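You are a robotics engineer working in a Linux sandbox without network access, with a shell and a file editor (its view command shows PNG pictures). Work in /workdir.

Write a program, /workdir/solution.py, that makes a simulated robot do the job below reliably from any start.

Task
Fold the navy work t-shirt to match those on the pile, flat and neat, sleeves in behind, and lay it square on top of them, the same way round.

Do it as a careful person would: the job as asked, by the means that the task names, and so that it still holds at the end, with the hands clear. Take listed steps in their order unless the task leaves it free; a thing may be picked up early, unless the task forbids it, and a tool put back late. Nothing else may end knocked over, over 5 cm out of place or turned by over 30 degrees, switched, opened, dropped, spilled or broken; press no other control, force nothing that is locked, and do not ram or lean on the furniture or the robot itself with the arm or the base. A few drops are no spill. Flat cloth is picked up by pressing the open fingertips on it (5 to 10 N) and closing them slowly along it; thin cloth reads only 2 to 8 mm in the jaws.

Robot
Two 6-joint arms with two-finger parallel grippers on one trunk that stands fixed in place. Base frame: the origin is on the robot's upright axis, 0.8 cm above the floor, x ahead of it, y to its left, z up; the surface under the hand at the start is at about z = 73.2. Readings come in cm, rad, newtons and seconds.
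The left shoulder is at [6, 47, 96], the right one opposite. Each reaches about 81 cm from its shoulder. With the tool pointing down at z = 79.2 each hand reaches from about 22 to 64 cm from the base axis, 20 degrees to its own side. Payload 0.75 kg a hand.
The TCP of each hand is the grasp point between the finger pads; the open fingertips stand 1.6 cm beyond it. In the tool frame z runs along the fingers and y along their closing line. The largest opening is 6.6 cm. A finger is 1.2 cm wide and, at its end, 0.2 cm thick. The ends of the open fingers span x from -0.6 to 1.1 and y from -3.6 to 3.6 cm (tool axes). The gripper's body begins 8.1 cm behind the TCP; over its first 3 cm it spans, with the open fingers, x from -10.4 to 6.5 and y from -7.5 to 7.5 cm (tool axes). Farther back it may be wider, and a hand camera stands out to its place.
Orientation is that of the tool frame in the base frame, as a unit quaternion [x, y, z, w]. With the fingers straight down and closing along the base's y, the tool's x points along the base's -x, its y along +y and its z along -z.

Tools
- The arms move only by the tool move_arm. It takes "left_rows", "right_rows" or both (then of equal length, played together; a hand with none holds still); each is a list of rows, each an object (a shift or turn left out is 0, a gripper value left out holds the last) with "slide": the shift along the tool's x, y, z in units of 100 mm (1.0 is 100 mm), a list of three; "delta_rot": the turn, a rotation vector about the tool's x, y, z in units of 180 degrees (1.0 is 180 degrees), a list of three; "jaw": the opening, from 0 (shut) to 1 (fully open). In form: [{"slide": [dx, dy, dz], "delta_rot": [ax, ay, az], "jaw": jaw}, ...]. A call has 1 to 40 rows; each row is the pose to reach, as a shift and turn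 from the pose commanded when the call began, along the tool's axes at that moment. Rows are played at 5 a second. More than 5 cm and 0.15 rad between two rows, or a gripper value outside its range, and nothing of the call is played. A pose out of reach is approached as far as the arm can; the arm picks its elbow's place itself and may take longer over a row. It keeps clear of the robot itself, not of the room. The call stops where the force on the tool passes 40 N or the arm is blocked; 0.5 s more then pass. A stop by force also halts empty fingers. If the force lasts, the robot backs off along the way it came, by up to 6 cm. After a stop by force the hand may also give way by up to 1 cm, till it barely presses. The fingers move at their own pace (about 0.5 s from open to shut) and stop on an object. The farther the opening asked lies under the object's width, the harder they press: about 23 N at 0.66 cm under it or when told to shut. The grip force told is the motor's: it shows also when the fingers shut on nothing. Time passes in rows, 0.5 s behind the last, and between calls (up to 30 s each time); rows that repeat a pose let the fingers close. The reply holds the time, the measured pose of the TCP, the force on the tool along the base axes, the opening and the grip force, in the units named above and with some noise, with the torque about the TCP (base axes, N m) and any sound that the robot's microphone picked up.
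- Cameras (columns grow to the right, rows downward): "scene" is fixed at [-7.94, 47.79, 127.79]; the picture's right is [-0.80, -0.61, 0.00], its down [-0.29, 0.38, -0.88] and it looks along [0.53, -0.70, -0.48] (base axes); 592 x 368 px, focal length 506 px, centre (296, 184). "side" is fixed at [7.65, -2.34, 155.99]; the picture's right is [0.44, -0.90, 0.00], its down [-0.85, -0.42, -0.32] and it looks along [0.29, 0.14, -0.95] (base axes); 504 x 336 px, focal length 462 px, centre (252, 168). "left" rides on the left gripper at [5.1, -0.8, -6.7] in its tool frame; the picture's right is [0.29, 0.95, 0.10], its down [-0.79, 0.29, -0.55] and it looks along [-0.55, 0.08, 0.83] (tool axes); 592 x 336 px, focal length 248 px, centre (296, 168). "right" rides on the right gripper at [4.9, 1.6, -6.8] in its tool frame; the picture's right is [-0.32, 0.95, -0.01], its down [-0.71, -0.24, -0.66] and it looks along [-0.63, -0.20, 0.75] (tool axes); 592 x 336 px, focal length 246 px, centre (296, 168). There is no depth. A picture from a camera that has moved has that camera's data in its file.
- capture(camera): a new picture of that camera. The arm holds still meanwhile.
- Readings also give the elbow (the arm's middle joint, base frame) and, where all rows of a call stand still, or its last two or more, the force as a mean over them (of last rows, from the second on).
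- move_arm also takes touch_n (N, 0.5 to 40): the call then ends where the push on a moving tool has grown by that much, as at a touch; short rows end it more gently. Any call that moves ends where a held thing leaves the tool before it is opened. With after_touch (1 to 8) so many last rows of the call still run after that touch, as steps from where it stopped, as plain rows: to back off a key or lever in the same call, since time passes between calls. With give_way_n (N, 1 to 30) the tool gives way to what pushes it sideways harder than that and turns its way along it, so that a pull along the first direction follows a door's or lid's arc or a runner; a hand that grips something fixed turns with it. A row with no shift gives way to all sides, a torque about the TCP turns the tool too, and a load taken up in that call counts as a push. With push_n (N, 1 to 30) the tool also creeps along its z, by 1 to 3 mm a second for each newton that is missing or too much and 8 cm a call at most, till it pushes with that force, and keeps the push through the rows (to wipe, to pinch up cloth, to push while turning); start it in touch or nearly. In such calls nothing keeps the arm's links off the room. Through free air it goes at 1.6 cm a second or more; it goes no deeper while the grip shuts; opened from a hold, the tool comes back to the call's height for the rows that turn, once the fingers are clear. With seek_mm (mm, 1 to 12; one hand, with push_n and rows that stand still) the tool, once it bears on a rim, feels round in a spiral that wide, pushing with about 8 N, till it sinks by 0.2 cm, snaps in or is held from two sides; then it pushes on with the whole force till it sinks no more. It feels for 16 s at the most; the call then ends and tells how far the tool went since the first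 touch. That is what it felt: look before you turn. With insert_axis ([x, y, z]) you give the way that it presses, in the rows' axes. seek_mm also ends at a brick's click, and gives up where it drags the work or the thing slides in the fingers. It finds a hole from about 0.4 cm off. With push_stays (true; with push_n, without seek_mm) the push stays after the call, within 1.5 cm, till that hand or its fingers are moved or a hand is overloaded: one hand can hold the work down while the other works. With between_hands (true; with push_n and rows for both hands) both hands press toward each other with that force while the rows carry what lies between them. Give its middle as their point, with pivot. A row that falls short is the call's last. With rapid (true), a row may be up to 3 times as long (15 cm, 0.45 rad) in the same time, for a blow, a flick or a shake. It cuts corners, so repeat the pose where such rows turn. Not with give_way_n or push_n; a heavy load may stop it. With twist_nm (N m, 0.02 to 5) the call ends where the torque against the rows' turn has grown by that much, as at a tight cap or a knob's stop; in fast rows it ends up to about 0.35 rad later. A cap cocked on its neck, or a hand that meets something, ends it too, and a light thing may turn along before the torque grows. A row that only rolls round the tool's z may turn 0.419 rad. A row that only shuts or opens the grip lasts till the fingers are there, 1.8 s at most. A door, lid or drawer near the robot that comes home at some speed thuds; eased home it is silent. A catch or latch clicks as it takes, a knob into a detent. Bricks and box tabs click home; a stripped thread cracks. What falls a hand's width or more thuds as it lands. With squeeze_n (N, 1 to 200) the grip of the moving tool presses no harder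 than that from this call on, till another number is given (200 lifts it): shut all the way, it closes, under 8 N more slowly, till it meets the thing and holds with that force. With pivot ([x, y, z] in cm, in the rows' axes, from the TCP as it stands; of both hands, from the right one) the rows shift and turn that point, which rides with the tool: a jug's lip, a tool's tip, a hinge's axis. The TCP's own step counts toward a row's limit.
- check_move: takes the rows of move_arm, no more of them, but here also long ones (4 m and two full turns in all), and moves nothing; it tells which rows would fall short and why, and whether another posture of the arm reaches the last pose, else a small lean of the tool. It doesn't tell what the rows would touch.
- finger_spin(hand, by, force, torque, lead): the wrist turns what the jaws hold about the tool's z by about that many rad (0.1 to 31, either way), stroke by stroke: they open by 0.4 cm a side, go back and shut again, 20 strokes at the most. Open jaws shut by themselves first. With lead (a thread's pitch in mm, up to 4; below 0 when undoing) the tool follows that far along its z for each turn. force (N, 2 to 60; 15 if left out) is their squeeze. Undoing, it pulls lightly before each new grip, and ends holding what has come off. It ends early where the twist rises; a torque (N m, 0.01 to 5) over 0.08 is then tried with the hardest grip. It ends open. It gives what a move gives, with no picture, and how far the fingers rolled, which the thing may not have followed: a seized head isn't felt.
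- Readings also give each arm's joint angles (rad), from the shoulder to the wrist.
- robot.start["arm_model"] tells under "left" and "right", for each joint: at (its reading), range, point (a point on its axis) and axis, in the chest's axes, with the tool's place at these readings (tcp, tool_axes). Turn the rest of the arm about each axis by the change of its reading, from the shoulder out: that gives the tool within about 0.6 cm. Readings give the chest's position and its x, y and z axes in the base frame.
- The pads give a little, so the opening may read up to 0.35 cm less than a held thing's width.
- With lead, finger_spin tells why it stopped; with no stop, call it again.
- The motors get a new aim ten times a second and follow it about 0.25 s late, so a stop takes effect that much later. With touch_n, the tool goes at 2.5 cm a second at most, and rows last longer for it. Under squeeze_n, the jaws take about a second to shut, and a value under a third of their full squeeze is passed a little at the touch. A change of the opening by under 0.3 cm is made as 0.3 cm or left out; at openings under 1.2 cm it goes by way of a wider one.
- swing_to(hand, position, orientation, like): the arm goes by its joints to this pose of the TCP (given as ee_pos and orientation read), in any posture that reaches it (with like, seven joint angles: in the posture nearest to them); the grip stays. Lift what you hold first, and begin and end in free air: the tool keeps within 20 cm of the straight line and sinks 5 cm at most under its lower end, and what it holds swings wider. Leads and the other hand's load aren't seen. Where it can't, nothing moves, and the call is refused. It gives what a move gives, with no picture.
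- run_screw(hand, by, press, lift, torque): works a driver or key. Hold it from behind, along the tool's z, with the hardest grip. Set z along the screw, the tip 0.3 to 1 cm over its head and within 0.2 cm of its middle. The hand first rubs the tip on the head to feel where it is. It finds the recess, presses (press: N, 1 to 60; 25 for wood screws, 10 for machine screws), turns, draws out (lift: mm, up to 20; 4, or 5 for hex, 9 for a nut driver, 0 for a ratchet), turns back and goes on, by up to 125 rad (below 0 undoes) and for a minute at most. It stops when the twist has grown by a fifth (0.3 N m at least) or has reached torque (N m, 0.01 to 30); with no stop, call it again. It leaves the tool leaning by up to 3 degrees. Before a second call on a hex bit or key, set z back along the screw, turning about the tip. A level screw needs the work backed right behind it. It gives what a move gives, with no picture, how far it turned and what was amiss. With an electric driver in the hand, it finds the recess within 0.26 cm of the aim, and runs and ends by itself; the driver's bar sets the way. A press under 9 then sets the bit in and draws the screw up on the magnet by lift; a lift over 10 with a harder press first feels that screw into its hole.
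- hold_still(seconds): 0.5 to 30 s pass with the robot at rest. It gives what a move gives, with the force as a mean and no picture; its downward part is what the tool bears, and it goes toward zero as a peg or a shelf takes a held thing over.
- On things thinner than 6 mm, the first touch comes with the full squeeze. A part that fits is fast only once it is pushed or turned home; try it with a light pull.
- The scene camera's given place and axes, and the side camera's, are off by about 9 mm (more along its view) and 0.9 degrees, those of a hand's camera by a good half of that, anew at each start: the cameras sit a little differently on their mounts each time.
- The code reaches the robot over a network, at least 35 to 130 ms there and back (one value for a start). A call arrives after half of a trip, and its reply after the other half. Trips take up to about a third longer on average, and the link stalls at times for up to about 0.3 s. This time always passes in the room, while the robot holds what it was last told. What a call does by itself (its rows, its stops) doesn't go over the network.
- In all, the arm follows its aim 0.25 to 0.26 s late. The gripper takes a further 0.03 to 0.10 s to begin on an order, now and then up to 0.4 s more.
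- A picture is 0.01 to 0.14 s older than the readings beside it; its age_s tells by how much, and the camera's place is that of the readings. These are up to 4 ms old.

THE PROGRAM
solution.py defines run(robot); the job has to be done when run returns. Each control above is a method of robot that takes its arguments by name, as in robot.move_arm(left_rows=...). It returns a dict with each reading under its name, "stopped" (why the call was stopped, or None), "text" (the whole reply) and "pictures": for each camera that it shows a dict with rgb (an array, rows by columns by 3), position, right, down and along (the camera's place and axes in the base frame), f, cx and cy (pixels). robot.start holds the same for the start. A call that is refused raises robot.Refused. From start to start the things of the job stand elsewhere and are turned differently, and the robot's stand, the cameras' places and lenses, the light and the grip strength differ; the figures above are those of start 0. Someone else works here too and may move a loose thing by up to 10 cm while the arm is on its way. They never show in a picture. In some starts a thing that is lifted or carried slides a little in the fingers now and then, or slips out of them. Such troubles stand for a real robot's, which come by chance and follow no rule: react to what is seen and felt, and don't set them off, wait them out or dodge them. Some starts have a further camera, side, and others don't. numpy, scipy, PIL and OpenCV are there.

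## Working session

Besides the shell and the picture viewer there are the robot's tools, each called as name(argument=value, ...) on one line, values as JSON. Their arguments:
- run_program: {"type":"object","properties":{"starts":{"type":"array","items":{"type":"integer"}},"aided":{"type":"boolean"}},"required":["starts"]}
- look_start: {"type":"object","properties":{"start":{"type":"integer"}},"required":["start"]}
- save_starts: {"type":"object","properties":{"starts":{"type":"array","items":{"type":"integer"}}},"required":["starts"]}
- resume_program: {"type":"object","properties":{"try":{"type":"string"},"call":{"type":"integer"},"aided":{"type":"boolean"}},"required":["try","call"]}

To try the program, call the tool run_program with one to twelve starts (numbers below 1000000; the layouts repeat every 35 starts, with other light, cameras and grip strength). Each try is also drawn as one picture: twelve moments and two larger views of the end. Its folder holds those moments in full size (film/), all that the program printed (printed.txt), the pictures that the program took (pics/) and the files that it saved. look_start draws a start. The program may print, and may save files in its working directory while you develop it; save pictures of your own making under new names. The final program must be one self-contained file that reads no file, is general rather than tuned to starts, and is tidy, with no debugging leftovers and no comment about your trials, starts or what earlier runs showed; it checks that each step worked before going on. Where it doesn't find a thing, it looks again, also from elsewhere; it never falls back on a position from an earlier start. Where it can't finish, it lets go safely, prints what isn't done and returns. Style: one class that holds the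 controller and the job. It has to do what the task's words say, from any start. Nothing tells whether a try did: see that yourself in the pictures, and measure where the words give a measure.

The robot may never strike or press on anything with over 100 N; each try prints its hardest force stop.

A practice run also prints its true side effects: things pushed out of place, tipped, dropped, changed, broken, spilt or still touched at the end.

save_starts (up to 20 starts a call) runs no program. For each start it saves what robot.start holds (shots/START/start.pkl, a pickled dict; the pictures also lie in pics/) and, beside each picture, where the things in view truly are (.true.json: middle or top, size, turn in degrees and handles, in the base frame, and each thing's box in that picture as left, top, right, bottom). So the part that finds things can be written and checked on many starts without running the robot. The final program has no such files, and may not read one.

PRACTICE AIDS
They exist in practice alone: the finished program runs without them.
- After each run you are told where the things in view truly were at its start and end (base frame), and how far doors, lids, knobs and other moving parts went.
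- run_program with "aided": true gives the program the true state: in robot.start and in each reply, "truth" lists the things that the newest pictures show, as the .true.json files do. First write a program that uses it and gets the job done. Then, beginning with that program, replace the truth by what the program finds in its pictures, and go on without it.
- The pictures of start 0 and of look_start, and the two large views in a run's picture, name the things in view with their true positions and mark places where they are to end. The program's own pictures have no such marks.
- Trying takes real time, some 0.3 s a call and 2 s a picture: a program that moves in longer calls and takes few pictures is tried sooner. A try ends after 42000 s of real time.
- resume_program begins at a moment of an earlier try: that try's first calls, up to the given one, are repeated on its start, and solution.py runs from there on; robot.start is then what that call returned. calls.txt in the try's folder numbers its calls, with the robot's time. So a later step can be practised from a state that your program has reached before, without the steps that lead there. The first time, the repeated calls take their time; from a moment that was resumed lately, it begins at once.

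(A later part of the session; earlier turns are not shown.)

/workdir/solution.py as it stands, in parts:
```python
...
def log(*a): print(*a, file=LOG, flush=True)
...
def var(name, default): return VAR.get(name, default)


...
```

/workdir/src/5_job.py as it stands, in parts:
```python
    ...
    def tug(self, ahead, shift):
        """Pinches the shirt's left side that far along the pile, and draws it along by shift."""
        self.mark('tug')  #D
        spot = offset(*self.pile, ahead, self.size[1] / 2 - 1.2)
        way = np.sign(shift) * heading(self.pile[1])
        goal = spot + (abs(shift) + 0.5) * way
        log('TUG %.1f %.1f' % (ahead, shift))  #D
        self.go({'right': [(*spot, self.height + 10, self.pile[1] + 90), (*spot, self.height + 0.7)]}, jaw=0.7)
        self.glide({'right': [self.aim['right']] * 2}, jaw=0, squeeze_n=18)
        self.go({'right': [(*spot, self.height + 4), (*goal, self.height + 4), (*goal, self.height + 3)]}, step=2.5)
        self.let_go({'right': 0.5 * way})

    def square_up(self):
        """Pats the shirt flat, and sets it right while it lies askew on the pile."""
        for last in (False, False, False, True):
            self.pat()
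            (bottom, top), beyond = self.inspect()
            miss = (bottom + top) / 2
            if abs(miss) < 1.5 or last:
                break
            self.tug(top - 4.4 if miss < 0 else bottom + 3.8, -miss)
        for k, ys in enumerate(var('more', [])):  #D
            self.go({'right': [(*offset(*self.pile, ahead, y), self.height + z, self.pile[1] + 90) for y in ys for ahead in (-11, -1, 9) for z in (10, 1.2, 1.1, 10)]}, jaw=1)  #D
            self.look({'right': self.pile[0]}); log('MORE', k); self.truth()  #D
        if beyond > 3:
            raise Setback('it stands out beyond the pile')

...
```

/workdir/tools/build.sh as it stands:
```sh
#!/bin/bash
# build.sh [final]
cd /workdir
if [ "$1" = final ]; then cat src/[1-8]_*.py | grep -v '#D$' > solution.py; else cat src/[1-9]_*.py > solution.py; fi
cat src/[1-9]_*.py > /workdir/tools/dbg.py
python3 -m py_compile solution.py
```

```bash
cd /workdir && cat src/1_head.py src/2_motion.py
```

```text
"""Folds a crumpled t-shirt like those on the pile and lays it square on top of them.

Lengths are in cm and headings in degrees, in the base frame; heights count from the table top.
"""
import itertools

import cv2
import numpy as np
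from scipy import ndimage
from scipy.optimize import least_squares
from scipy.spatial.transform import Rotation

# The robot: arm lengths, the beam that carries the arms, and points round a gripper (tool axes, from the finger tips).
HANDS = ('left', 'right')
SIDE = {'left': 1, 'right': -1}
SHOULDER = {'left': np.array([6., 47., 96.]), 'right': np.array([6., -47., 96.])}
UPPER, FORE, WRIST, TIP, ELBOW_OFFSET, REACH = 30.59, 30.0, 19.98, 1.6, 0.197, 59.2
BEAM_X, BEAM_Z = 18.2, 87.2
HULL = np.array([*itertools.product((-10.4, -2, 6.5), (-7.5, 0, 7.5), (-9.7, -12.7)),
                 *itertools.product((-4, 4), (-4, 4), (-17, -21.6))])
FINGERS = np.array([(0, side * (3.6 + 0.4 * back), -back) for side in (-1, 1) for back in (2.5, 5, 7.5)])
UP = np.array([0., 0., 1.])

# Likely size of the errors that calibration finds. Arm: joint zeros, joint give, camera mount. Fixed camera: its pose.
ARM_DOUBT = np.r_[np.radians([.5, .5, .7, 2.5, 1.5, 3, .4, .4, 1.5, 1, .4, .4, .4]), .3, .3, .3]
FIXED_DOUBT = np.diag([.01, .01, .01, .8, .8, .8])
ERRORS = {'left': slice(0, 16), 'right': slice(16, 32), 'scene': slice(32, 38), 'side': slice(38, 44)}

# Where the left hand's finger tips are for a first look at the table, the right one's opposite: x, y, z, yaw, lean.
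OUTLOOKS = ((35, 35, 116.4, -45., 0.), (42, 30, 114.4, -90., 0.), (42, 20, 104.4, -90., 15.),
            (34, 12, 104.4, 0., 15.), (39.5, 8, 93.5, 0., 20.), (41.5, 40, 108.4, 0., 15.))

# The chart, a view of the table from straight above: its columns run along x, its rows along y.
CELL, ORIGIN, CHART = 0.2, np.array([6., -80.]), (440, 750)

# The shirt, lying flat: its width, its collar's width, and how far the fold across is from the hem.
HEM, COLLAR, HEM_TO_FOLD = 46.5, 14., 30.3

# The pile: its pose while the shirt is folded onto it, and the radius at which its friction acts when it turns.
DOCK, FRICTION_RADIUS = (np.array([48., -22.]), -55.), 13.2


class Setback(Exception):
    """A step has not worked."""


class Slipped(Setback):
    """A hand has lost the shirt."""


class Moved(Setback):
    """The shirt no longer lies as the last pictures showed it."""


def unit(v):
    return np.asarray(v, float) / max(np.linalg.norm(v), 1e-9)


def heading(angle):
    return np.array([np.cos(np.radians(angle)), np.sin(np.radians(angle))])


def bearing(v):
    return np.degrees(np.arctan2(v[1], v[0]))


def wrap(angle):
    return (angle + 180) % 360 - 180


def offset(point, angle, ahead, left=0.):
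    """The place so far ahead and to the left of point, for someone who faces along angle."""
    return np.asarray(point[:2], float) + ahead * heading(angle) + left * heading(angle + 90)


def arc(start, end, share):
    """The pose at that share of the steady shift and turn from one pose, a (place, heading), to another."""
    shift, turn = end[0] - start[0], end[1] - start[1]
    chord = share * np.sinc(share * turn / 360) / np.sinc(turn / 360) * np.linalg.norm(shift)
    return offset(start[0], bearing(shift) + (share - 1) * turn / 2, chord), start[1] + share * turn


def local(points, place, angle):
    """How far points lie ahead and to the left of a place, for someone who faces along angle."""
    return (np.asarray(points) - place) @ np.array([heading(angle), heading(angle + 90)]).T


def disk(radius):
    size = 2 * int(round(radius / CELL)) + 1
    return cv2.getStructuringElement(cv2.MORPH_ELLIPSE, (size, size))


def places(mask):
    """Where the set cells of a chart lie."""
    return ORIGIN + CELL * np.argwhere(mask)[:, ::-1]


def sample(chart, points):
    """What a chart holds at these places."""
    cells = np.clip(np.rint((np.asarray(points) - ORIGIN) / CELL).astype(int), 0, np.array(CHART) - 1)
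    return chart[cells[..., 1], cells[..., 0]]


def attitude(yaw, lean=0., toward=0.):
    """Tool axes: fingers down, turned by yaw, then leaned with the tips toward a bearing."""
    lean, toward = np.radians(lean), np.radians(toward)
    tilt = np.stack([lean * np.sin(toward), -lean * np.cos(toward), 0 * lean * toward], -1)
    turn = Rotation.from_rotvec(tilt) * Rotation.from_euler('z', yaw, degrees=True)
    return turn.as_matrix() @ np.diag([-1., 1., -1.])


def arm_shape(hand, tip, along):
    """For tools that point along these ways: wrist from the shoulder, upper arm's angle from upright, forearm's way."""
    wrist = tip - (WRIST + TIP) * along - SHOULDER[hand]
    span, out = np.linalg.norm(wrist, axis=1), np.hypot(wrist[:, 0], wrist[:, 1])
    bend = np.arccos(np.clip((span ** 2 - UPPER ** 2 - FORE ** 2) / (2 * UPPER * FORE), -1, 1))
    upper = np.arctan2(out, wrist[:, 2]) - np.arctan2(FORE * np.sin(bend), UPPER + FORE * np.cos(bend))
    return wrist, upper, np.c_[(np.sin(upper + bend) / out)[:, None] * wrist[:, :2], np.cos(upper + bend)]


def strain(hand, tip, axes, floor, reach=REACH):
    """How far each attitude is from being usable with the finger tips at tip; 0 where it is."""
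    wrist, upper, fore = arm_shape(hand, tip, axes[:, :, 2])
    pitch = np.arccos(np.clip((fore * axes[:, :, 2]).sum(1), -1, 1))
    hull = tip + np.einsum('nij,kj->nki', axes, np.r_[HULL, FINGERS])
    beam = np.minimum(BEAM_X - hull[..., 0], BEAM_Z - hull[..., 2]).max(1)
    over = [np.linalg.norm(wrist, axis=1) - reach, 20 * (upper - ELBOW_OFFSET - 1.17), 10 * (pitch - 2.08), beam,
            floor + 2.0 - hull[:, :len(HULL), 2].min(1)]
    return np.maximum(over, 0).sum(0)


def posture(hand, tip, yaw, floor, level=False):
    """The least leaning attitude that reaches tip, and its strain. level keeps both fingers equally high."""
    if level:
        lean = np.arange(-40., 48.)
        toward, cost = np.full(len(lean), float(yaw)), abs(lean)
    else:
        lean, side = (g.ravel() for g in np.meshgrid(np.arange(0., 110., 2.), np.arange(-180., 180., 15.)))
        toward = bearing(tip - SHOULDER[hand]) + side
        cost = lean * (1 + abs(side) / 300)
    axes = attitude(yaw, lean, toward)
    bad = strain(hand, tip, axes, floor, REACH - 1 if level else REACH)
    best = np.argmin(1e4 * bad + cost)
    return axes[best], bad[best]


def levers(hand, tip, axes, point):
    """How each of an arm's errors turns (rows 0 to 2) and shifts (rows 3 to 5) a point that rides on its tool."""
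    (wrist,), _, (fore,) = arm_shape(hand, tip, axes[None, :, 2])
    across = unit(np.cross(UP, wrist))
    pitch = np.cross(fore, axes[:, 2])
    pitch = unit(pitch * np.sign(pitch @ across) + 0.05 * across)
    hinges = np.array([UP, across, across, fore, pitch, axes[:, 2]])
    pivots = SHOULDER[hand] + np.array([0 * UP, 0 * UP, wrist - FORE * fore, wrist, wrist, wrist])
    joints = np.hstack([hinges, np.cross(hinges, point - pivots)]).T
    load = np.cross(hinges, tip - pivots)[:, 2] / [1, 50, 40, 10, 10, 1]
    return np.hstack([joints, (joints * load)[:, 1:5], np.kron(np.eye(2), axes)]) * ARM_DOUBT


class ShirtFolder:
    """The controller and the job."""

    def __init__(self, robot):
        self.robot = robot
        self.state = dict(robot.start)
        self.errors = np.zeros(ERRORS['side'].stop)
        self.sent = {h: self.reading(h) for h in HANDS}
        self.aim = dict(self.sent)
        self.yaw = dict.fromkeys(HANDS, 0.)
        self.table = 74.
        self.edge = self.size = self.print = self.height = self.top = self.home = self.pile = None

    # ---------------------------------------------------------------- moving

    def reading(self, hand):
        """The finger tips and the tool's axes as the motors tell them."""
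        axes = Rotation.from_quat(self.state[hand + '_orientation']).as_matrix()
        return np.array(self.state[hand + '_ee_pos']) + TIP * axes[:, 2], axes

    def amend(self, hand, pose, sign):
        """Turns a pose as read into the true one (sign 1), or a true one into what to ask for (sign -1)."""
        tip, axes = pose
        change = sign * levers(hand, tip, axes, tip)[:, :10] @ self.errors[ERRORS[hand]][:10]
        return tip + change[3:], Rotation.from_rotvec(change[:3]).as_matrix() @ axes

    def tip(self, hand):
        return self.amend(hand, self.reading(hand), 1)[0]

    def lag(self, hand):
        return self.aim[hand][0] - self.tip(hand)

    def grip(self, hand):
        return self.state[hand + '_gripper_width'], self.state[hand + '_grip_force']

    def holds(self, hand, least=0.04):
        width, force = self.grip(hand)
        return least < width < 1.2 and force > 1.5

    def easy_yaw(self, hand, place, yaw):
        """The yaw nearest to the given one with which both fingers reach down to a place."""
        tip, yaws = np.r_[place, self.table - 0.5], yaw + np.arange(-60., 61., 3.)
        return min(yaws, key=lambda a: 1e3 * posture(hand, tip, a, self.table, True)[1] + abs(a - yaw))

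    def swing(self, hand, tip, axes, yaw):
        """Takes an empty hand through free air to a pose."""
        pose = self.amend(hand, (np.array(tip, float), axes), -1)
        self.state.update(self.robot.swing_to(hand=hand, position=(pose[0] - TIP * pose[1][:, 2]).tolist(),
                                              orientation=Rotation.from_matrix(pose[1]).as_quat().tolist()))
        self.sent[hand], self.aim[hand], self.yaw[hand] = pose, (np.array(tip, float), axes), yaw
        self.arrived([hand])

    def arrived(self, hands):
        """Raises a setback if the last move was stopped, or has fallen well short."""
        self.rep('move', hands)  #D
        why = self.state['stopped'] or next((k for k in self.state if 'out of reach' in k), None)
        if not why:
            return
        near = max(np.linalg.norm(self.lag(hand)) for hand in hands) < 3
        self.state = {k: v for k, v in self.state.items() if 'out of reach' not in k}
        for hand in HANDS if self.state['stopped'] else hands:
            self.sent[hand] = self.reading(hand)
            self.aim[hand] = self.amend(hand, self.sent[hand], 1)
        if self.state['stopped'] or not near:
            raise (Slipped if 'left the tool' in why else Setback)(f'a move ended early ({why})')

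    def glide(self, goals, step=4.5, jaw=None, hold=0, **options):
        """Moves along straight lines, step a row. goals: for each hand equally many (finger tips, tool axes)."""
        paths = {h: [self.sent[h]] for h in goals}
        for poses in zip(*goals.values()):
            ends = {h: self.amend(h, pose, -1) for h, pose in zip(goals, poses)}
            moves = {h: (tip - paths[h][-1][0], Rotation.from_matrix(axes @ paths[h][-1][1].T).as_rotvec())
                     for h, (tip, axes) in ends.items()}
            count = 1 + int(max(max(np.linalg.norm(shift) / step, np.linalg.norm(turn) / 0.14) - 0.02
                                for shift, turn in moves.values()))
            for h, (shift, turn) in moves.items():
                tip, axes = paths[h][-1]
                paths[h] += [(tip + t * shift, Rotation.from_rotvec(t * turn).as_matrix() @ axes)
                             for t in np.arange(1, count + 1) / count]
        paths = {h: path[1:] + path[-1:] * hold for h, path in paths.items()}
        self.aim.update({h: poses[-1] for h, poses in goals.items()})
        grip = {} if jaw is None else {'jaw': float(jaw)}
        for first in range(0, max(map(len, paths.values())), 40):
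            rows = {}
            for h, path in paths.items():
                (tip0, axes0), part = self.sent[h], path[first:first + 40]
                rows[h + '_rows'] = [
                    {'slide': (axes0.T @ (tip - tip0 - TIP * (axes - axes0)[:, 2]) / 10).tolist(),
                     'delta_rot': (Rotation.from_matrix(axes0.T @ axes).as_rotvec() / np.pi).tolist(), **grip}
                    for tip, axes in part]
            self.state.update(self.robot.move_arm(**rows, **options))
            self.sent.update({h: path[:first + 40][-1] for h, path in paths.items()})
            self.arrived(list(goals))

    def go(self, ways, step=4.5, **options):
        """ways: for each hand equally many (x, y, height[, yaw]). The tools lean only as far as they must."""
        at = {h: np.r_[self.aim[h][0], self.yaw[h]] for h in ways}
        goals = {h: [] for h in ways}
        for points in zip(*ways.values()):
            ends = {h: np.r_[p, at[h][len(p):]] + [0, 0, self.table, 0] for h, p in zip(ways, points)}
            count = 1 + int(max(max(np.linalg.norm((ends[h] - at[h])[:3]) / (2 * step), abs(ends[h] - at[h])[3] / 45)
                                for h in ways))
            for h, t in itertools.product(ways, np.arange(1, count + 1) / count):
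                *tip, yaw = at[h] + t * (ends[h] - at[h])
                goals[h].append((np.array(tip), posture(h, np.array(tip), yaw, self.table)[0]))
                if (b := strain(h, np.array(tip), goals[h][-1][1][None], self.table)[0]) > 0: log('  !! strain', h, np.array(tip), b)  #D
            at = ends
        for h in ways:
            self.yaw[h] = at[h][3]
        self.glide(goals, step, **options)

    def carry(self, ways, **options):
        """Moves the hands that hold the shirt, and checks that they still do."""
        self.go(ways, **options)
        if not all(map(self.holds, ways)):
            raise Slipped('the shirt has slipped out of the fingers')

    def press(self, spots, height=0., jaw=0., level=True, force=5., views=None):
        """Sets the finger tips down on what lies at about that height. spots: for each hand (place, yaw).

        With the views that the spots were chosen from, it first makes sure that the cloth still lies as they show it.
        """
        poses, above = {}, {}
        for h, (place, yaw) in spots.items():
            tip = np.r_[place, self.table + height]
            axes, bad = posture(h, tip, yaw, self.table + height, level)
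            if bad > 0.8:
                raise Setback(f'the {h} hand cannot reach {np.round(place)}')
            tip += UP * max(-1.1 * axes[2, 0], 0.6 * axes[2, 0])
            poses[h], self.yaw[h] = (tip, axes), yaw
            tip = tip + 3 * UP - 8 * axes[:, 2]
            above[h] = [(tip, posture(h, tip, yaw, self.table, level)[0])]
        self.glide(above, jaw=jaw)
        if views and self.has_moved(views, spots):
            raise Moved('the shirt keeps being moved')
        self.glide({h: [(tip + 2 * UP, axes)] for h, (tip, axes) in poses.items()})
        free = {h: self.state[h + '_force'][2] for h in spots}
        poses = {h: (tip + self.lag(h) * [0.7, 0.7, 0], axes) for h, (tip, axes) in poses.items()}
        give = {h: min(1, (np.linalg.norm(spots[h][0] - SHOULDER[h][:2]) / 40) ** 2) for h in spots}
        deeper = {h: [(tip + d * UP, axes) for d in (1.6, 0.9, 0.45 - 0.3 * give[h])]
                  for h, (tip, axes) in poses.items()}
        for _ in range(16):
            try:
                self.glide(deeper)
            except Setback:
                if 'force' not in (self.state['stopped'] or ''):
                    raise
            lack = {h: force + free[h] - self.state[h + '_force'][2] for h in spots if self.lag(h)[2] > -0.9}
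            deeper = {h: [(self.aim[h][0] - UP * give[h] * (0.25 + min(f, 6) / 15), self.aim[h][1])]
                      for h, f in lack.items() if f > 0}
            if not deeper:
                return
        raise Setback('the finger tips have met nothing')

    def tighten(self, hand):
        """Fingers may stop short of their full squeeze; asked for a little more, they go on to it."""
        force = self.grip(hand)[1]
        if self.holds(hand) and force < 24:
            for squeeze in (force + 4, 200):
                self.glide({hand: [self.aim[hand]]}, jaw=0, squeeze_n=squeeze)
            log('TIGHT', hand, force, self.grip(hand))  #D

    def pinch(self, spots, views, opening, enough, inward=(0, 0)):
        """Pinches up flat cloth till the fingers hold enough of it, and tells where they did.

        spots: for each hand (place, yaw). enough: tells from width and force whether a hold is good.
        inward: the shift from one try to the next.
        """
        spots, wanting = dict(spots), list(spots)
        for more in (0, 1, 2):
            self.press({h: spots[h] for h in wanting}, jaw=min(1, opening + 0.2 * more), force=5 + 2 * more,
                       views=None if more else views)
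            down = {h: self.aim[h] for h in wanting}
            self.glide({h: [down[h]] * 2 for h in wanting}, jaw=0, squeeze_n=18)
            self.glide({h: [(tip + d * UP, axes) for d in (0.2, 1, 3)] for h, (tip, axes) in down.items()},
                       jaw=0, squeeze_n=200)
            for h in wanting:
                self.tighten(h)
            log('PINCH', self.stage, more, {h: (self.state[h + '_gripper_width'], self.state[h + '_grip_force']) for h in wanting})  #D
            wanting = [h for h in wanting if not (self.holds(h) and (more == 2 or enough(*self.grip(h))))]
            if not wanting:
                return {h: place for h, (place, _) in spots.items()}
            self.glide({h: [(down[h][0] + 1.5 * UP, down[h][1])] for h in wanting}, jaw=opening)
            for h in wanting:
                place = spots[h][0] + inward
                yaw = self.easy_yaw(h, place, spots[h][1])
                if posture(h, np.r_[place, self.table], yaw, self.table, True)[1] < 0.5:
                    spots[h] = place, yaw
        raise Setback('a pinch has caught no cloth')

    def let_go(self, ways, opening=0.45):
        """Opens the hands and lifts them off. ways: for each hand the level shift with which it leaves."""
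        goals = {}
        for h, way in ways.items():
            tip, axes = self.aim[h]
            goals[h] = [(tip, axes), (tip + np.r_[0.5 * way, 0.6], axes)]
            goals[h] += [(p, posture(h, p, self.yaw[h], self.table)[0]) for p in tip + [(*way, 2.5), (*way, 8)]]
        self.glide(goals, jaw=opening)

    def feel(self, place, height):
        """The z of the surface at a place, by touch."""
        self.press({'right': (place, 0.)}, height + 0.6, jaw=0.2, level=False)
        z = self.tip('right')[2]
        self.go({'right': [(*place, 14)]})
        return z
```

```bash
cd /workdir && cat src/3_vision.py src/4_find.py
```

```text
    # ---------------------------------------------------------------- seeing

    def shoot(self, camera):
        """A picture, with how the robot's errors bear on the pose of its camera."""
        view = dict(self.robot.capture(camera=camera)['pictures'][camera])
        view['position'] = np.array(view['position'], float)
        view['levers'] = np.zeros((6, len(self.errors)))
        view['levers'][:, ERRORS[camera]] = (levers(camera, *self.reading(camera), view['position'])
                                             if camera in HANDS else FIXED_DOUBT)
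        self.keep(view, camera)  #D
        return view

    def look(self, spots, height=40.):
        """Pictures from above. spots: for each hand the place that it is to see."""
        goals = {}
        for h, spot in spots.items():
            way = np.asarray(spot, float) - SHOULDER[h][:2]
            for lean in (15., 10., 5., 0., -6., -12.):
                out = np.linalg.norm(way) + 5 - lean / 6 - height * np.tan(np.radians(24 - lean))
                tip = np.r_[offset(SHOULDER[h], bearing(way), np.clip(out, 26, 46)), self.table + height - 8]
                tip[0] = max(tip[0], 27)
                axes = attitude(bearing(way), lean, bearing(way) + 180)
                if strain(h, tip, axes[None], self.table)[0] == 0:
                    break
            goals[h], self.yaw[h] = [(tip, axes)], bearing(way)
        self.glide(goals, jaw=1, hold=1)
        return [self.shoot(h) for h in spots]

    def search(self, find, *sights):
        """Looks at these spots, then from elsewhere, till find has what it seeks. Gives the views and its result."""
        views = []
        for ahead, out in ((0, 0), (-8, 6), (7, -6)):
            for spots in sights:
                views += self.look({h: np.add(spot, (ahead, out * SIDE[h])) for h, spot in spots.items()})
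            try:
                return views, find(views)
            except Setback as trouble:
                failure = trouble
                log('SEARCH', trouble)  #D
        raise failure

    def flatten(self, view, image, height):
        """Draws an image of a view onto the chart, as if all that it shows lay at that height."""
        change = view['levers'] @ self.errors
        axes = Rotation.from_rotvec(change[:3]).apply([view['right'], view['down'], view['along']])
        lens = np.array([[view['f'], 0, view['cx']], [0, view['f'], view['cy']], [0, 0, 1]])
        plane = np.c_[[CELL, 0, 0], [0, CELL, 0], np.r_[ORIGIN, self.table + height] - view['position'] - change[3:]]
        return cv2.warpPerspective(image, lens @ axes @ plane, CHART, flags=cv2.INTER_LINEAR | cv2.WARP_INVERSE_MAP)

    def colours(self, view, height):
        """Charts of where one view shows navy cloth, and where something light: the table, or the print."""
        rgb = self.flatten(view, cv2.GaussianBlur(np.float32(view['rgb']), (0, 0), 0.7), height)
        some = rgb[::6, ::6].reshape(-1, 3)
        some = some[some.min(1) > 0]
        if len(some) < 50:
            return np.zeros((2, *rgb.shape[:2]), bool)
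        white = np.median(some[some.min(1) >= max(np.percentile(some.min(1), (92, 99.3)) * (1, 0.75))], 0)
        red, green, blue = cv2.split(rgb / white + np.float32(0.03))
        navy = np.uint8((blue > 1.3 * red) & (blue > 1.2 * green))
        navy = cv2.dilate(cv2.morphologyEx(navy, cv2.MORPH_OPEN, disk(CELL)), disk(CELL)) > 0
        return navy, green > 0.6

    def chart(self, views, height=0.4):
        """Charts of the cloth, of the bare table round it and of the light print on it, as the views agree on them."""
        navy, light = np.any([self.colours(view, height) for view in views], 0)
        cloth = cv2.morphologyEx(np.uint8(navy), cv2.MORPH_CLOSE, disk(0.6)) > 0
        cloth = ndimage.binary_fill_holes(cloth & ~light)
        self.show(views, height, cloth, light)  #D
        return cloth, light & ~cloth, light & cloth

    def has_moved(self, views, spots):
        """Whether the hands' cameras now show the cloth round these spots elsewhere than the views did."""
        cloth, bare, _ = self.chart(views)
        for h, (place, _) in spots.items():
            navy, light = self.colours(self.shoot(h), 0.4)
            clash = cv2.erode(np.uint8(cloth & light & ~navy | bare & navy), disk(1.2))
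            near = np.linalg.norm(places(clash) - place, axis=1) < 6
            log('moved', h, near.sum(), 'depth %.1f' % max([0, *sample(CELL * ndimage.distance_transform_edt(cloth & light | bare & navy), place + np.argwhere(disk(6)) * CELL - 6)]))  #D
            if near.any():
                return True
        return False

    def landmarks(self, view):
        """Marks on the cloth that can be found again in other views: chart places, rays as read, descriptions."""
        grey = np.log(self.flatten(view, np.float32(view['rgb']).mean(2), 3) + 12)
        grey = np.uint8(np.clip(128 + 170 * (grey - cv2.GaussianBlur(grey, (0, 0), 12)), 0, 255))
        near = cv2.morphologyEx(np.uint8(self.colours(view, 3)[0]), cv2.MORPH_CLOSE, np.ones((31, 31)))
        sift = cv2.SIFT_create(600, contrastThreshold=0.02)
        marks = {k.pt: cv2.KeyPoint(*k.pt, k.size, 0, k.response, k.octave)
                 for k in sift.detect(grey, cv2.dilate(near, disk(0.4)))}
        if len(marks) < 6:
            return None
        marks, looks = sift.compute(grey, list(marks.values()))
        spots = ORIGIN + CELL * np.array([k.pt for k in marks])
        rays = np.c_[spots, np.full(len(spots), self.table + 3)] - view['position']
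        return spots, rays / np.linalg.norm(rays, axis=1)[:, None], np.sqrt(looks / looks.sum(1)[:, None])

    def calibrate(self, views):
        """Finds the errors of arms and cameras, and a first table height, by making the views' rays meet.

        Tells whether they do.
        """
        found = [(i, marks) for i, marks in enumerate(map(self.landmarks, views)) if marks]
        pairs = []
        for (i, (spots_i, rays_i, looks_i)), (j, (spots_j, rays_j, looks_j)) in itertools.combinations(found, 2):
            unlike = np.sqrt(np.maximum(2 - 2 * looks_i @ looks_j.T, 0))
            unlike[np.linalg.norm(spots_i[:, None] - spots_j, axis=2) > 14] = 9
            match, (best, second) = unlike.argmin(1), np.sort(unlike, 1)[:, :2].T
            good = np.flatnonzero((best < np.minimum(0.78 * second, 0.5)) & (best == unlike.min(0)[match]))
            if len(good) >= 6:
                pairs += [(i, j, rays_i[k], rays_j[match[k]]) for k in good[::max(1, len(good) // 30)]]
        if len(pairs) < 200:
            return False
        i, j, rays_i, rays_j = map(np.array, zip(*pairs))
        effects, cameras = np.array([v['levers'] for v in views]), np.array([v['position'] for v in views])

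        def meet(errors):
            change = effects @ errors
            turns, eyes = Rotation.from_rotvec(change[:, :3]), cameras + change[:, 3:]
            a, b, base = turns[i].apply(rays_i), turns[j].apply(rays_j), eyes[j] - eyes[i]
            normal, off_a, off_b = np.cross(a, b), np.cross(base, a), np.cross(base, b)
            miss = (normal * base).sum(1) / np.sqrt((off_a ** 2 + off_b ** 2).sum(1))
            return miss, eyes[i, 2] + a[:, 2] * (off_b * normal).sum(1) / (normal ** 2).sum(1)

        def costs(errors, scale):
            miss = meet(errors)[0] / scale
            return np.r_[np.sign(miss) * np.sqrt(2 * np.log1p(miss ** 2 / 2)), errors]

        errors = np.zeros_like(self.errors)
        for scale in (0.05, 0.015, 0.004):
            errors = least_squares(costs, errors, args=(scale,), max_nfev=25).x
        miss, z = meet(errors)
        log('calibrated', len(miss), 'inliers %.2f' % np.mean(abs(miss) < 0.008))  #D
        if np.mean(abs(miss) < 0.008) < 0.75:
            return False
        self.errors, self.table = errors, np.percentile(z[abs(miss) < 0.005], 10) - 0.6
        self.aim = {h: self.amend(h, self.sent[h], 1) for h in HANDS}
        return True

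    @staticmethod
    def outline(mask):
        """The border of the largest patch of a chart, counterclockwise, a point each CELL."""
        contours = cv2.findContours(np.uint8(mask), cv2.RETR_EXTERNAL, cv2.CHAIN_APPROX_NONE)[0]
        border = max(contours, key=cv2.contourArea, default=())
        if len(border) < 200:
            raise Setback('the cloth is not in sight')
        line = ORIGIN + CELL * border[::1 if cv2.contourArea(border, True) > 0 else -1, 0]
        line = ndimage.gaussian_filter1d(line, 1, axis=0, mode='wrap')
        run = np.r_[0, np.cumsum(np.linalg.norm(np.diff(line, axis=0), axis=1))]
        return np.transpose([np.interp(np.arange(0, run[-1], CELL), run, c) for c in line.T])

    @staticmethod
    def corners(line, bare, least):
        """The indices at which an outline turns outward by at least that angle, with bare table round it."""
        span = int(1.6 / CELL)
        before, after = line - np.roll(line, span, 0), np.roll(line, -span, 0) - line
        turn = wrap(bearing(after.T) - bearing(before.T))
        peaks = np.flatnonzero((turn > least) & (turn == ndimage.maximum_filter1d(turn, 2 * span, mode='wrap')))
        clear = sample(cv2.dilate(np.uint8(bare), disk(1.4)), line)
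        return [k for k in peaks if clear.take(range(k - span, k + span), mode='wrap').mean() > 0.85]

    @staticmethod
    def patches(cloth):
        """The separate things in a chart of cloth, also where they touch, the largest first."""
        cores, count = ndimage.label(ndimage.distance_transform_edt(cloth) > 9 / CELL)
        nearest = ndimage.distance_transform_edt(cores == 0, return_distances=False, return_indices=True)
        owner = cores[tuple(nearest)] * ndimage.binary_propagation(cores, mask=cloth)
        return sorted((owner == k + 1 for k in range(count)), key=np.sum, reverse=True)

    # ---------------------------------------------------------------- finding

    def find_edge(self, views):
        """The table's near edge, as x over y."""
        cloth, bare, _ = self.chart(views, 0)
        top = cv2.morphologyEx(np.uint8(cloth | bare), cv2.MORPH_CLOSE, disk(1))
        line = self.outline(cv2.morphologyEx(top, cv2.MORPH_OPEN, disk(3)))
        ys = [y for y in range(-40, 41, 2) if np.any(abs(line[:, 1] - y) < 0.5)]
        near = np.float32([(line[abs(line[:, 1] - y) < 0.5, 0].min(), y) for y in ys])
        dx, dy, x, y = cv2.fitLine(near, cv2.DIST_L1, 0, 0.01, 0.01).ravel()
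        return np.poly1d([dx / dy, x - y * dx / dy])

    @staticmethod
    def badge(marks):
        """The middle of the largest solid patch of print, if there is one."""
        labels, count = ndimage.label(cv2.morphologyEx(np.uint8(marks), cv2.MORPH_OPEN, disk(1.6)))
        return places(max((labels == k + 1 for k in range(count)), key=np.sum)).mean(0) if count else None

    def measure_pile(self, views):
        """Finds the pile, the printed patch that is all but a rectangle, and takes its measures."""
        cloth, _, marks = self.chart(views, 2.5)
        for patch in self.patches(cloth):
            points, badge = places(patch), self.badge(marks & patch)
            middle, size, angle = cv2.minAreaRect(np.float32(points))
            if badge is None or len(points) * CELL ** 2 < 0.82 * np.prod(size) or not 1.1 < max(size) / min(size) < 1.6:
                continue
            angle += 90 * (size[0] < size[1])
            angle += 180 * ((places(marks & patch).mean(0) - badge) @ heading(angle) > 0)
            band = abs((points - middle) @ heading(angle)) < 10
            self.size = np.array([max(size), band.sum() * CELL ** 2 / 20])
            self.pile = np.array(middle), wrap(angle)
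            log('pile', self.pile, self.size, local(badge, *self.pile))  #D
            return
        raise Setback('the pile is not in sight')

    def learn_print(self, views, top):
        """Notes how high the pile's top is, and where the print lies on it."""
        spots = local(places(self.chart(views, top)[2])[::7], *self.pile)
        self.top, self.print = top, spots[np.all(abs(spots) < self.size / 2 - 3, 1)]

    def centre_on_print(self):
        """Takes the middle of the print for the pile's axis, which it marks better than the uneven sides do."""
        aside = np.clip(self.print[:, 1].mean(), -2, 2)
        self.print[:, 1] -= aside
        self.home = self.pile = offset(*self.pile, 0, aside), self.pile[1]
        log('CENTRE', aside)  #D

    @staticmethod
    def match(terms, middle, angle, spin=2.):
        """The pose, near the given one, at which sets of points cover most of their charts, and that sum of shares."""
        terms = [(cv2.GaussianBlur(np.float32(chart), (0, 0), 2), points) for chart, points in terms]
        for step, count in ((0.8, 18), (0.15, 8)):
            grid = middle + step * np.array(list(itertools.product(range(-count, count + 1), repeat=2)))
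            fits = []
            for a in angle + spin * step * np.arange(-count, count + 1):
                turn = np.array([heading(a), heading(a + 90)])
                score = sum(sample(chart, grid[:, None] + points @ turn).mean(1) for chart, points in terms)
                fits.append((score.max(), a, grid[score.argmax()]))
            fit, angle, middle = max(fits, key=lambda f: f[0])
        return middle, angle, fit

    def free_rim(self, cloth, bare, pose):
        """The outline of the cloth where bare table adjoins it, as seen from a pose."""
        line = self.outline(cloth)
        return local(line[sample(cv2.dilate(np.uint8(bare), disk(1)), line) > 0], *pose)

    def slant(self, line):
        """By how much the straight edges in an outline of the pile are turned against its axes."""
        line = line[(abs((abs(line) - self.size / 2).max(1)) < 2.5) & (line[:, 0] < self.size[0] / 2 - 5)]
        chords = line[int(5 / CELL):] - line[:-int(5 / CELL)]
        turns = wrap(4 * bearing(chords.T)) / 4
        turns = turns[(abs(turns) < 12) & (np.linalg.norm(chords, axis=1) < 5.1)]
        return np.median(turns) if len(turns) > 50 else 0.

    def match_pile(self, views, middle, angle):
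        """The pile's pose, near the given one, and how well its rim and print fit the pictures.

        The print alone then tells its place more closely, and its straight edges its heading.
        """
        (cloth, bare, _), marks = self.chart(views, self.top - 1.2), self.chart(views, self.top)[2]
        t = np.linspace(-0.85, 0.85, 12)
        rim = np.concatenate([np.c_[t, 0 * t + s][:, ::d] for s in (-1, 1) for d in (1, -1)])
        outward = np.trunc(rim)
        rim = rim * self.size / 2
        collar = outward[:, 0] > 0
        inner = np.r_[rim - outward * np.where(collar, 4.5, 0.6)[:, None], rim * 0.5]
        terms = [(bare, rim + outward * 0.6), (cloth - 2. * bare - 1, inner), (marks, self.print)]
        *pose, fit = self.match(terms, middle, angle)
        *closer, share = self.match(terms[2:], *pose, 0.7)
        self.note = pose, share  #D
        if share > 0.6:
            pose = closer[0], closer[1] + self.slant(self.free_rim(cloth, bare, closer))
        return *pose, fit

    def beside_pile(self, cloth, margin=2.):
        """A chart of cloth without the pile."""
        corners = [offset(*self.pile, *((self.size / 2 + margin) * s)) for s in ((1, 1), (1, -1), (-1, -1), (-1, 1))]
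        labels, _ = ndimage.label(cv2.fillConvexPoly(np.uint8(cloth), np.int32((corners - ORIGIN) / CELL), 0))
        return labels == 1 + np.bincount(labels.ravel(), minlength=2)[1:].argmax()

    def hem_corners(self, views, guess, strung_out):
        """The corners of the hem, for each hand its own. Those of a heap lie toward the robot, far apart.

        Those of a shirt that has been strung out by one of them lie near the guess.
        """
        cloth, bare, _ = self.chart(views)
        line = self.outline(self.beside_pile(cloth))
        x, y = places(np.ones_like(bare)).T
        corners = line[self.corners(line, bare | (x < self.edge(y) + 0.5).reshape(bare.shape), 42)]
        self.dots(corners, (0, 255, 255)); self.dots(guess.values(), (255, 0, 255))  #D

        def fits(left, right):
            if strung_out:
                return (np.linalg.norm(left - right) > HEM - 9
                        and max(np.linalg.norm(left - guess['left']), np.linalg.norm(right - guess['right'])) < 14)
            along = bearing(left - right)
            return abs(along - 90) < 70 and max(local(line, left, along)[:, 1]) < 6

        pairs = [(a, b) for a, b in itertools.permutations(corners, 2)
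                 if HEM / 2 < np.linalg.norm(a - b) < HEM + 2 and fits(a, b)]
        if not pairs:
            raise Setback('the corners of the hem are not in sight')
        return dict(zip(HANDS, min(pairs, key=lambda pair: sum(p[0] - self.edge(p[1]) for p in pair)
                                   - 0.7 * np.linalg.norm(pair[0] - pair[1]))))

    def waist(self, views, corners):
        """On the shirt laid with its hem flat: where the fold across meets each side. corners are guesses.

        An upper half that is drawn over the table's edge comes out longer, so the fold then lies nearer the collar.
        """
        back = HEM_TO_FOLD + np.interp(self.edge(8), (20, 24), (0, 0.6))
        cloth, bare, _ = self.chart(views)
        shirt = self.beside_pile(cloth, 0.5)
        rim = np.array([(0, y) for y in np.arange(-0.9, 1, 0.1)]
                       + [(-x, y) for x in np.arange(0.05, 1, 0.1) for y in (-1, 1)])
        outer, inner = (rim * (HEM_TO_FOLD, HEM / 2 + gap) + (gap, 0) for gap in (1.5, -2))
        middle, axis = (corners['left'] + corners['right']) / 2, bearing(corners['left'] - corners['right']) - 90
        middle, _, fit = self.match([(bare, outer), (shirt, inner)], middle, axis, 0.7)
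        log('waist fit %.2f' % fit, middle - (corners['left'] + corners['right']) / 2)  #D
        line, ends = self.outline(shirt), {}
        for h in HANDS:
            ahead, out = (local(line, middle, axis) * (1, SIDE[h]) - (0, HEM / 2)).T
            hem = ahead[(abs(ahead) < 6) & (abs(out + 5.5) < 3)]
            side = out[(abs(ahead + HEM_TO_FOLD - 5) < 5) & (abs(out) < 7)]
            if fit < 1.4 or min(len(hem), len(side)) < 15:
                raise Setback('the lower half of the shirt does not lie flat')
            ends[h] = offset(middle, axis, np.median(hem) - back, (HEM / 2 + np.median(side) - 2.2) * SIDE[h])
        self.dots(ends.values())  #D
        return ends

    def shoulder(self, views, neck, axis):
        """On the shirt folded in half: where the left fold starts, and the print's pose. neck and axis are guesses."""
        cloth, bare, marks = self.chart(views)
        shirt = self.beside_pile(cloth, 0.5)
        middle, angle, fit = self.match([(marks & shirt, self.print)], offset(neck, axis, 18), axis + 180, 0.7)
        if fit < 0.3:
            raise Setback('the print is not in sight')
        line = self.outline(shirt)
        tip = offset(middle, angle, self.size[0] / 2 + 0.5, -COLLAR / 2)
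        tips = [p for p in line[self.corners(line, bare, 30)] if np.linalg.norm(p - tip) < 4]
        log('shoulder: print', middle, 'axis %.1f fit %.2f' % (angle - 180, fit), 'tips', [local(p, middle, angle) for p in tips])  #D
        tip = min(tips, key=lambda p: np.linalg.norm(p - tip), default=tip)
        axis = bearing(middle - tip) + np.degrees(np.arctan(COLLAR / (self.size[0] + 1)))
        spot = offset(tip, axis, 8, (self.size[1] - COLLAR) / 2 - 0.3)
        self.dots([middle, tip, spot]); log('shoulder: tip', tip, 'axis %.1f' % axis, spot)  #D
        return spot, (middle, angle)

    def fold_end(self, views, corner, inward=0.):
        """On the shirt folded in half: where the left fold ends, or that much farther inward. corner is a guess."""
        cloth, bare, _ = self.chart(views)
        line = self.outline(cloth)
        ends = [k for k in self.corners(line, bare, 17) if np.linalg.norm(line[k] - corner) < 12]
        if not ends:
            raise Setback('the corner of the fold is not in sight')
        end = max(ends, key=lambda k: line[k] @ heading(55))
        fold = line.take(range(end, end - int(20 / CELL), -1), 0, mode='wrap')
        k = np.argmax(np.linalg.norm(fold - line[end], axis=1) > (HEM - self.size[1]) / 2 + 1.7 + inward)
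        spot = offset(fold[k], bearing(fold[k + 25] - fold[k - 25]) + 90, -1.2)
        self.dots([line[end], spot]); log('fold end', line[end], spot)  #D
        return spot

    def fold_line(self, views, neck, axis, corner):
        """The left fold's start, its length, and how far its end is set inward to keep the print in the middle."""
        start, pose = self.shoulder(views, neck, axis)
        ends = np.array([start, self.fold_end(views, corner)])
        inward = np.clip(0.6 * ((0.35, 2.15) - local(ends, *pose)[:, 1] - self.size[1] / 2), -1.3, 1.3)
        log('INWARD', inward)  #D
        return offset(start, pose[1], 0, inward[0]), np.linalg.norm(ends[1] - start), inward[1]
```

```bash
cd /workdir && cat tools/tugs.py; python3 tools/tugs.py 078 079 080 081 2>&1 | tail -60; cat tools/finpk.py; ls
```

```text
import sys,re,glob,json,numpy as np
def row(l):
    g=lambda k:np.array(json.loads(re.search(' '+k+r'=(\S+)',l)[1]))
    m=re.search(r'pile (\[.*\]) (\S+) low',l);p=np.array(json.loads(m[1]));a=np.radians(float(m[2]));M=np.array([[np.cos(a),-np.sin(a)],[np.sin(a),np.cos(a)]])
    c=(g('corners')[:,:2]-p[:2])@M;c=c[np.argsort(np.arctan2(c[:,1],c[:,0])%(2*np.pi))]
    return np.r_[c.ravel(),((g('neck')[:2]-p[:2])@M)[0]]
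num=lambda s:np.array([float(x) for x in re.findall(r'-?\d+\.?\d*',s)])
D=[]
for r in sys.argv[1:]:
  for f in sorted(glob.glob(f'/workdir/runs/{r}_start*/log.txt')):
    t=open(f).read();I=re.findall(r'^(inspect.*)\n(truth c.*)',t,re.M);T=re.findall(r'^TUG.*',t,re.M)
    for a,b,g in zip(I,I[1:],T):
        A,B,n=row(a[1]),row(b[1]),num(a[0]);s=num(g)[1]
        if s>0:D.append(np.r_[s,B-A])
        print(f[14:17],f[-11:-8],'%.1f|%.1f %.1f %.1f a%.0f|'%(s,*n[:3],n[4]),*['%.1f'%x for x in A[[0,1,2,3,5,8]]],'->',*['%.1f'%x for x in B[[0,1,2,3,5,8]]],'a%.0f'%num(b[0])[4])
print(np.round(np.median(D,0),1))
080 618 -1.9|2.8 -15.9 19.7 a-2| 16.1 15.2 -16.7 13.4 -11.5 18.2 -> 15.1 15.5 -16.9 13.7 -10.7 18.1 a9
080 623 2.1|1.6 -19.3 15.1 a6| 13.0 12.5 -19.7 11.9 -15.8 14.7 -> 14.7 11.4 -18.5 12.7 -14.9 15.1 a-4
081 607 1.8|2.3 -19.2 15.7 a5| 14.5 12.8 -20.8 11.8 -14.6 15.7 -> 16.9 11.5 -17.3 14.5 -11.9 16.0 a-6
081 618 2.4|2.0 -20.0 15.1 a2| 13.2 13.8 -19.3 12.7 -12.3 15.1 -> 15.5 13.4 -15.7 15.7 -9.4 15.6 a-6
081 623 1.7|1.0 -17.9 14.5 a1| 14.1 13.8 -18.0 11.9 -15.1 16.2 -> 16.1 13.3 -15.5 14.2 -14.4 16.3 a-5
[ 2.   2.2 -0.8  3.   2.5 -0.2  1.8  0.  -0.2  0.4]
# finpk.py RUN "start x y z yaw;..." : packet at the end of final-build runs in the true pile's frame
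import sys
sys.path.insert(0,'/workdir/tools')
from fin import *
import pk;from crop import grid
dbg.log=lambda *a:None
def edges(J,V,c,yaw,h):
    cloth,bare,marks=J.chart(V,h);line=J.outline(cloth);line=line[sample(cv2.dilate(np.uint8(bare),disk(1.0)),line)>0];p=local(line,c,yaw)
    def med(m,k): return np.median(p[m,k]) if m.sum()>2 else np.nan
    x,y=p.T;o=[med((abs(x-a)<3)&(y*s>8)&(y*s<20),1) for s in (1,-1) for a in (10,0,-11)]+[med((abs(y-a)<3)&(x<-10),0) for a in (9,-9)]+[x[(abs(y-a)<5)&(x<25)].max(initial=0) or np.nan for a in (7,-7)]
    m,a,f=J.match([(marks,J.print)],c,yaw,0.7)
    return np.r_[o,local(m,c,yaw),a-yaw]
ims=[];print('      left(col mid fold)  right(col mid fold) bottom(l r) tips(l r) print x y a')
for t in sys.argv[2].split(';'):
    s,*p=t.split();p=np.array(p,float);J,V=views(f'{sys.argv[1]}_start{s}');v=V[-1];v['me']={'errors':J.errors}
    print(s.rjust(4),' '.join('%5.1f'%x for x in edges(J,[v],p[:2],p[3]+90,p[2]+2.2-J.table)))
    im=pk.view(v,p,p[3]+90,p[2]+2.2);cv2.putText(im,s,(2,12),0,0.45,(0,0,255),1);ims.append(im)
grid(ims,4)
__pycache__
dev
old
pics
runs
shots
solution.py
src
start0
tools
view
```

```bash
cd /workdir && echo '{}' > src/var.json && python3 - <<'E'
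p='src/5_job.py';s=open(p).read()
s=s.replace("""        goal = spot + (abs(shift) + 0.5) * way
""","""        goal = spot + 0.65 * abs(shift) * way
""")
s=s.replace('''"""Pinches the shirt's left side that far along the pile, and draws it along by shift."""''','''"""Pinches the shirt's left side that far along the pile, and draws it along by a good part of shift."""''')
s=s.replace("if abs(miss) < 1.5 or last:","if abs(miss) < 1.8 or last:")
s=''.join(l for l in s.splitlines(True) if "var('more'" not in l and "for y in ys for ahead" not in l and "log('MORE'" not in l)
open(p,'w').write(s)
E
tools/build.sh final && grep -c '#D' solution.py; awk 'length>120' solution.py; grep -n 'log(\|var(\|self.spy\|self.truth\|self.mark\|self.dots\|self.note\|self.rep\|self.keep\|self.show\|open(' solution.py; python3 -m pyflakes solution.py 2>&1 | head; cp solution.py old/final_082.py; cp -r src old/src_082; wc -l solution.py
```

```text
0
442:        grey = np.log(self.flatten(view, np.float32(view['rgb']).mean(2), 3) + 12)
python3.13: No module named pyflakes
1066 solution.py
```

```bash
cd /workdir && cmp solution.py old/final_082.py && echo same && ls old | tail -5 && ls runs | tail -3 && grep -n "0.65 \* abs\|abs(miss)" solution.py
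```

```text
same
src_070
src_073
src_080
src_081
src_082
081_start618
081_start623
081_start625
490:        if np.mean(abs(miss) < 0.008) < 0.75:
492:        self.errors, self.table = errors, np.percentile(z[abs(miss) < 0.005], 10) - 0.6
995:        goal = spot + 0.65 * abs(shift) * way
1007:            if abs(miss) < 1.8 or last:
```

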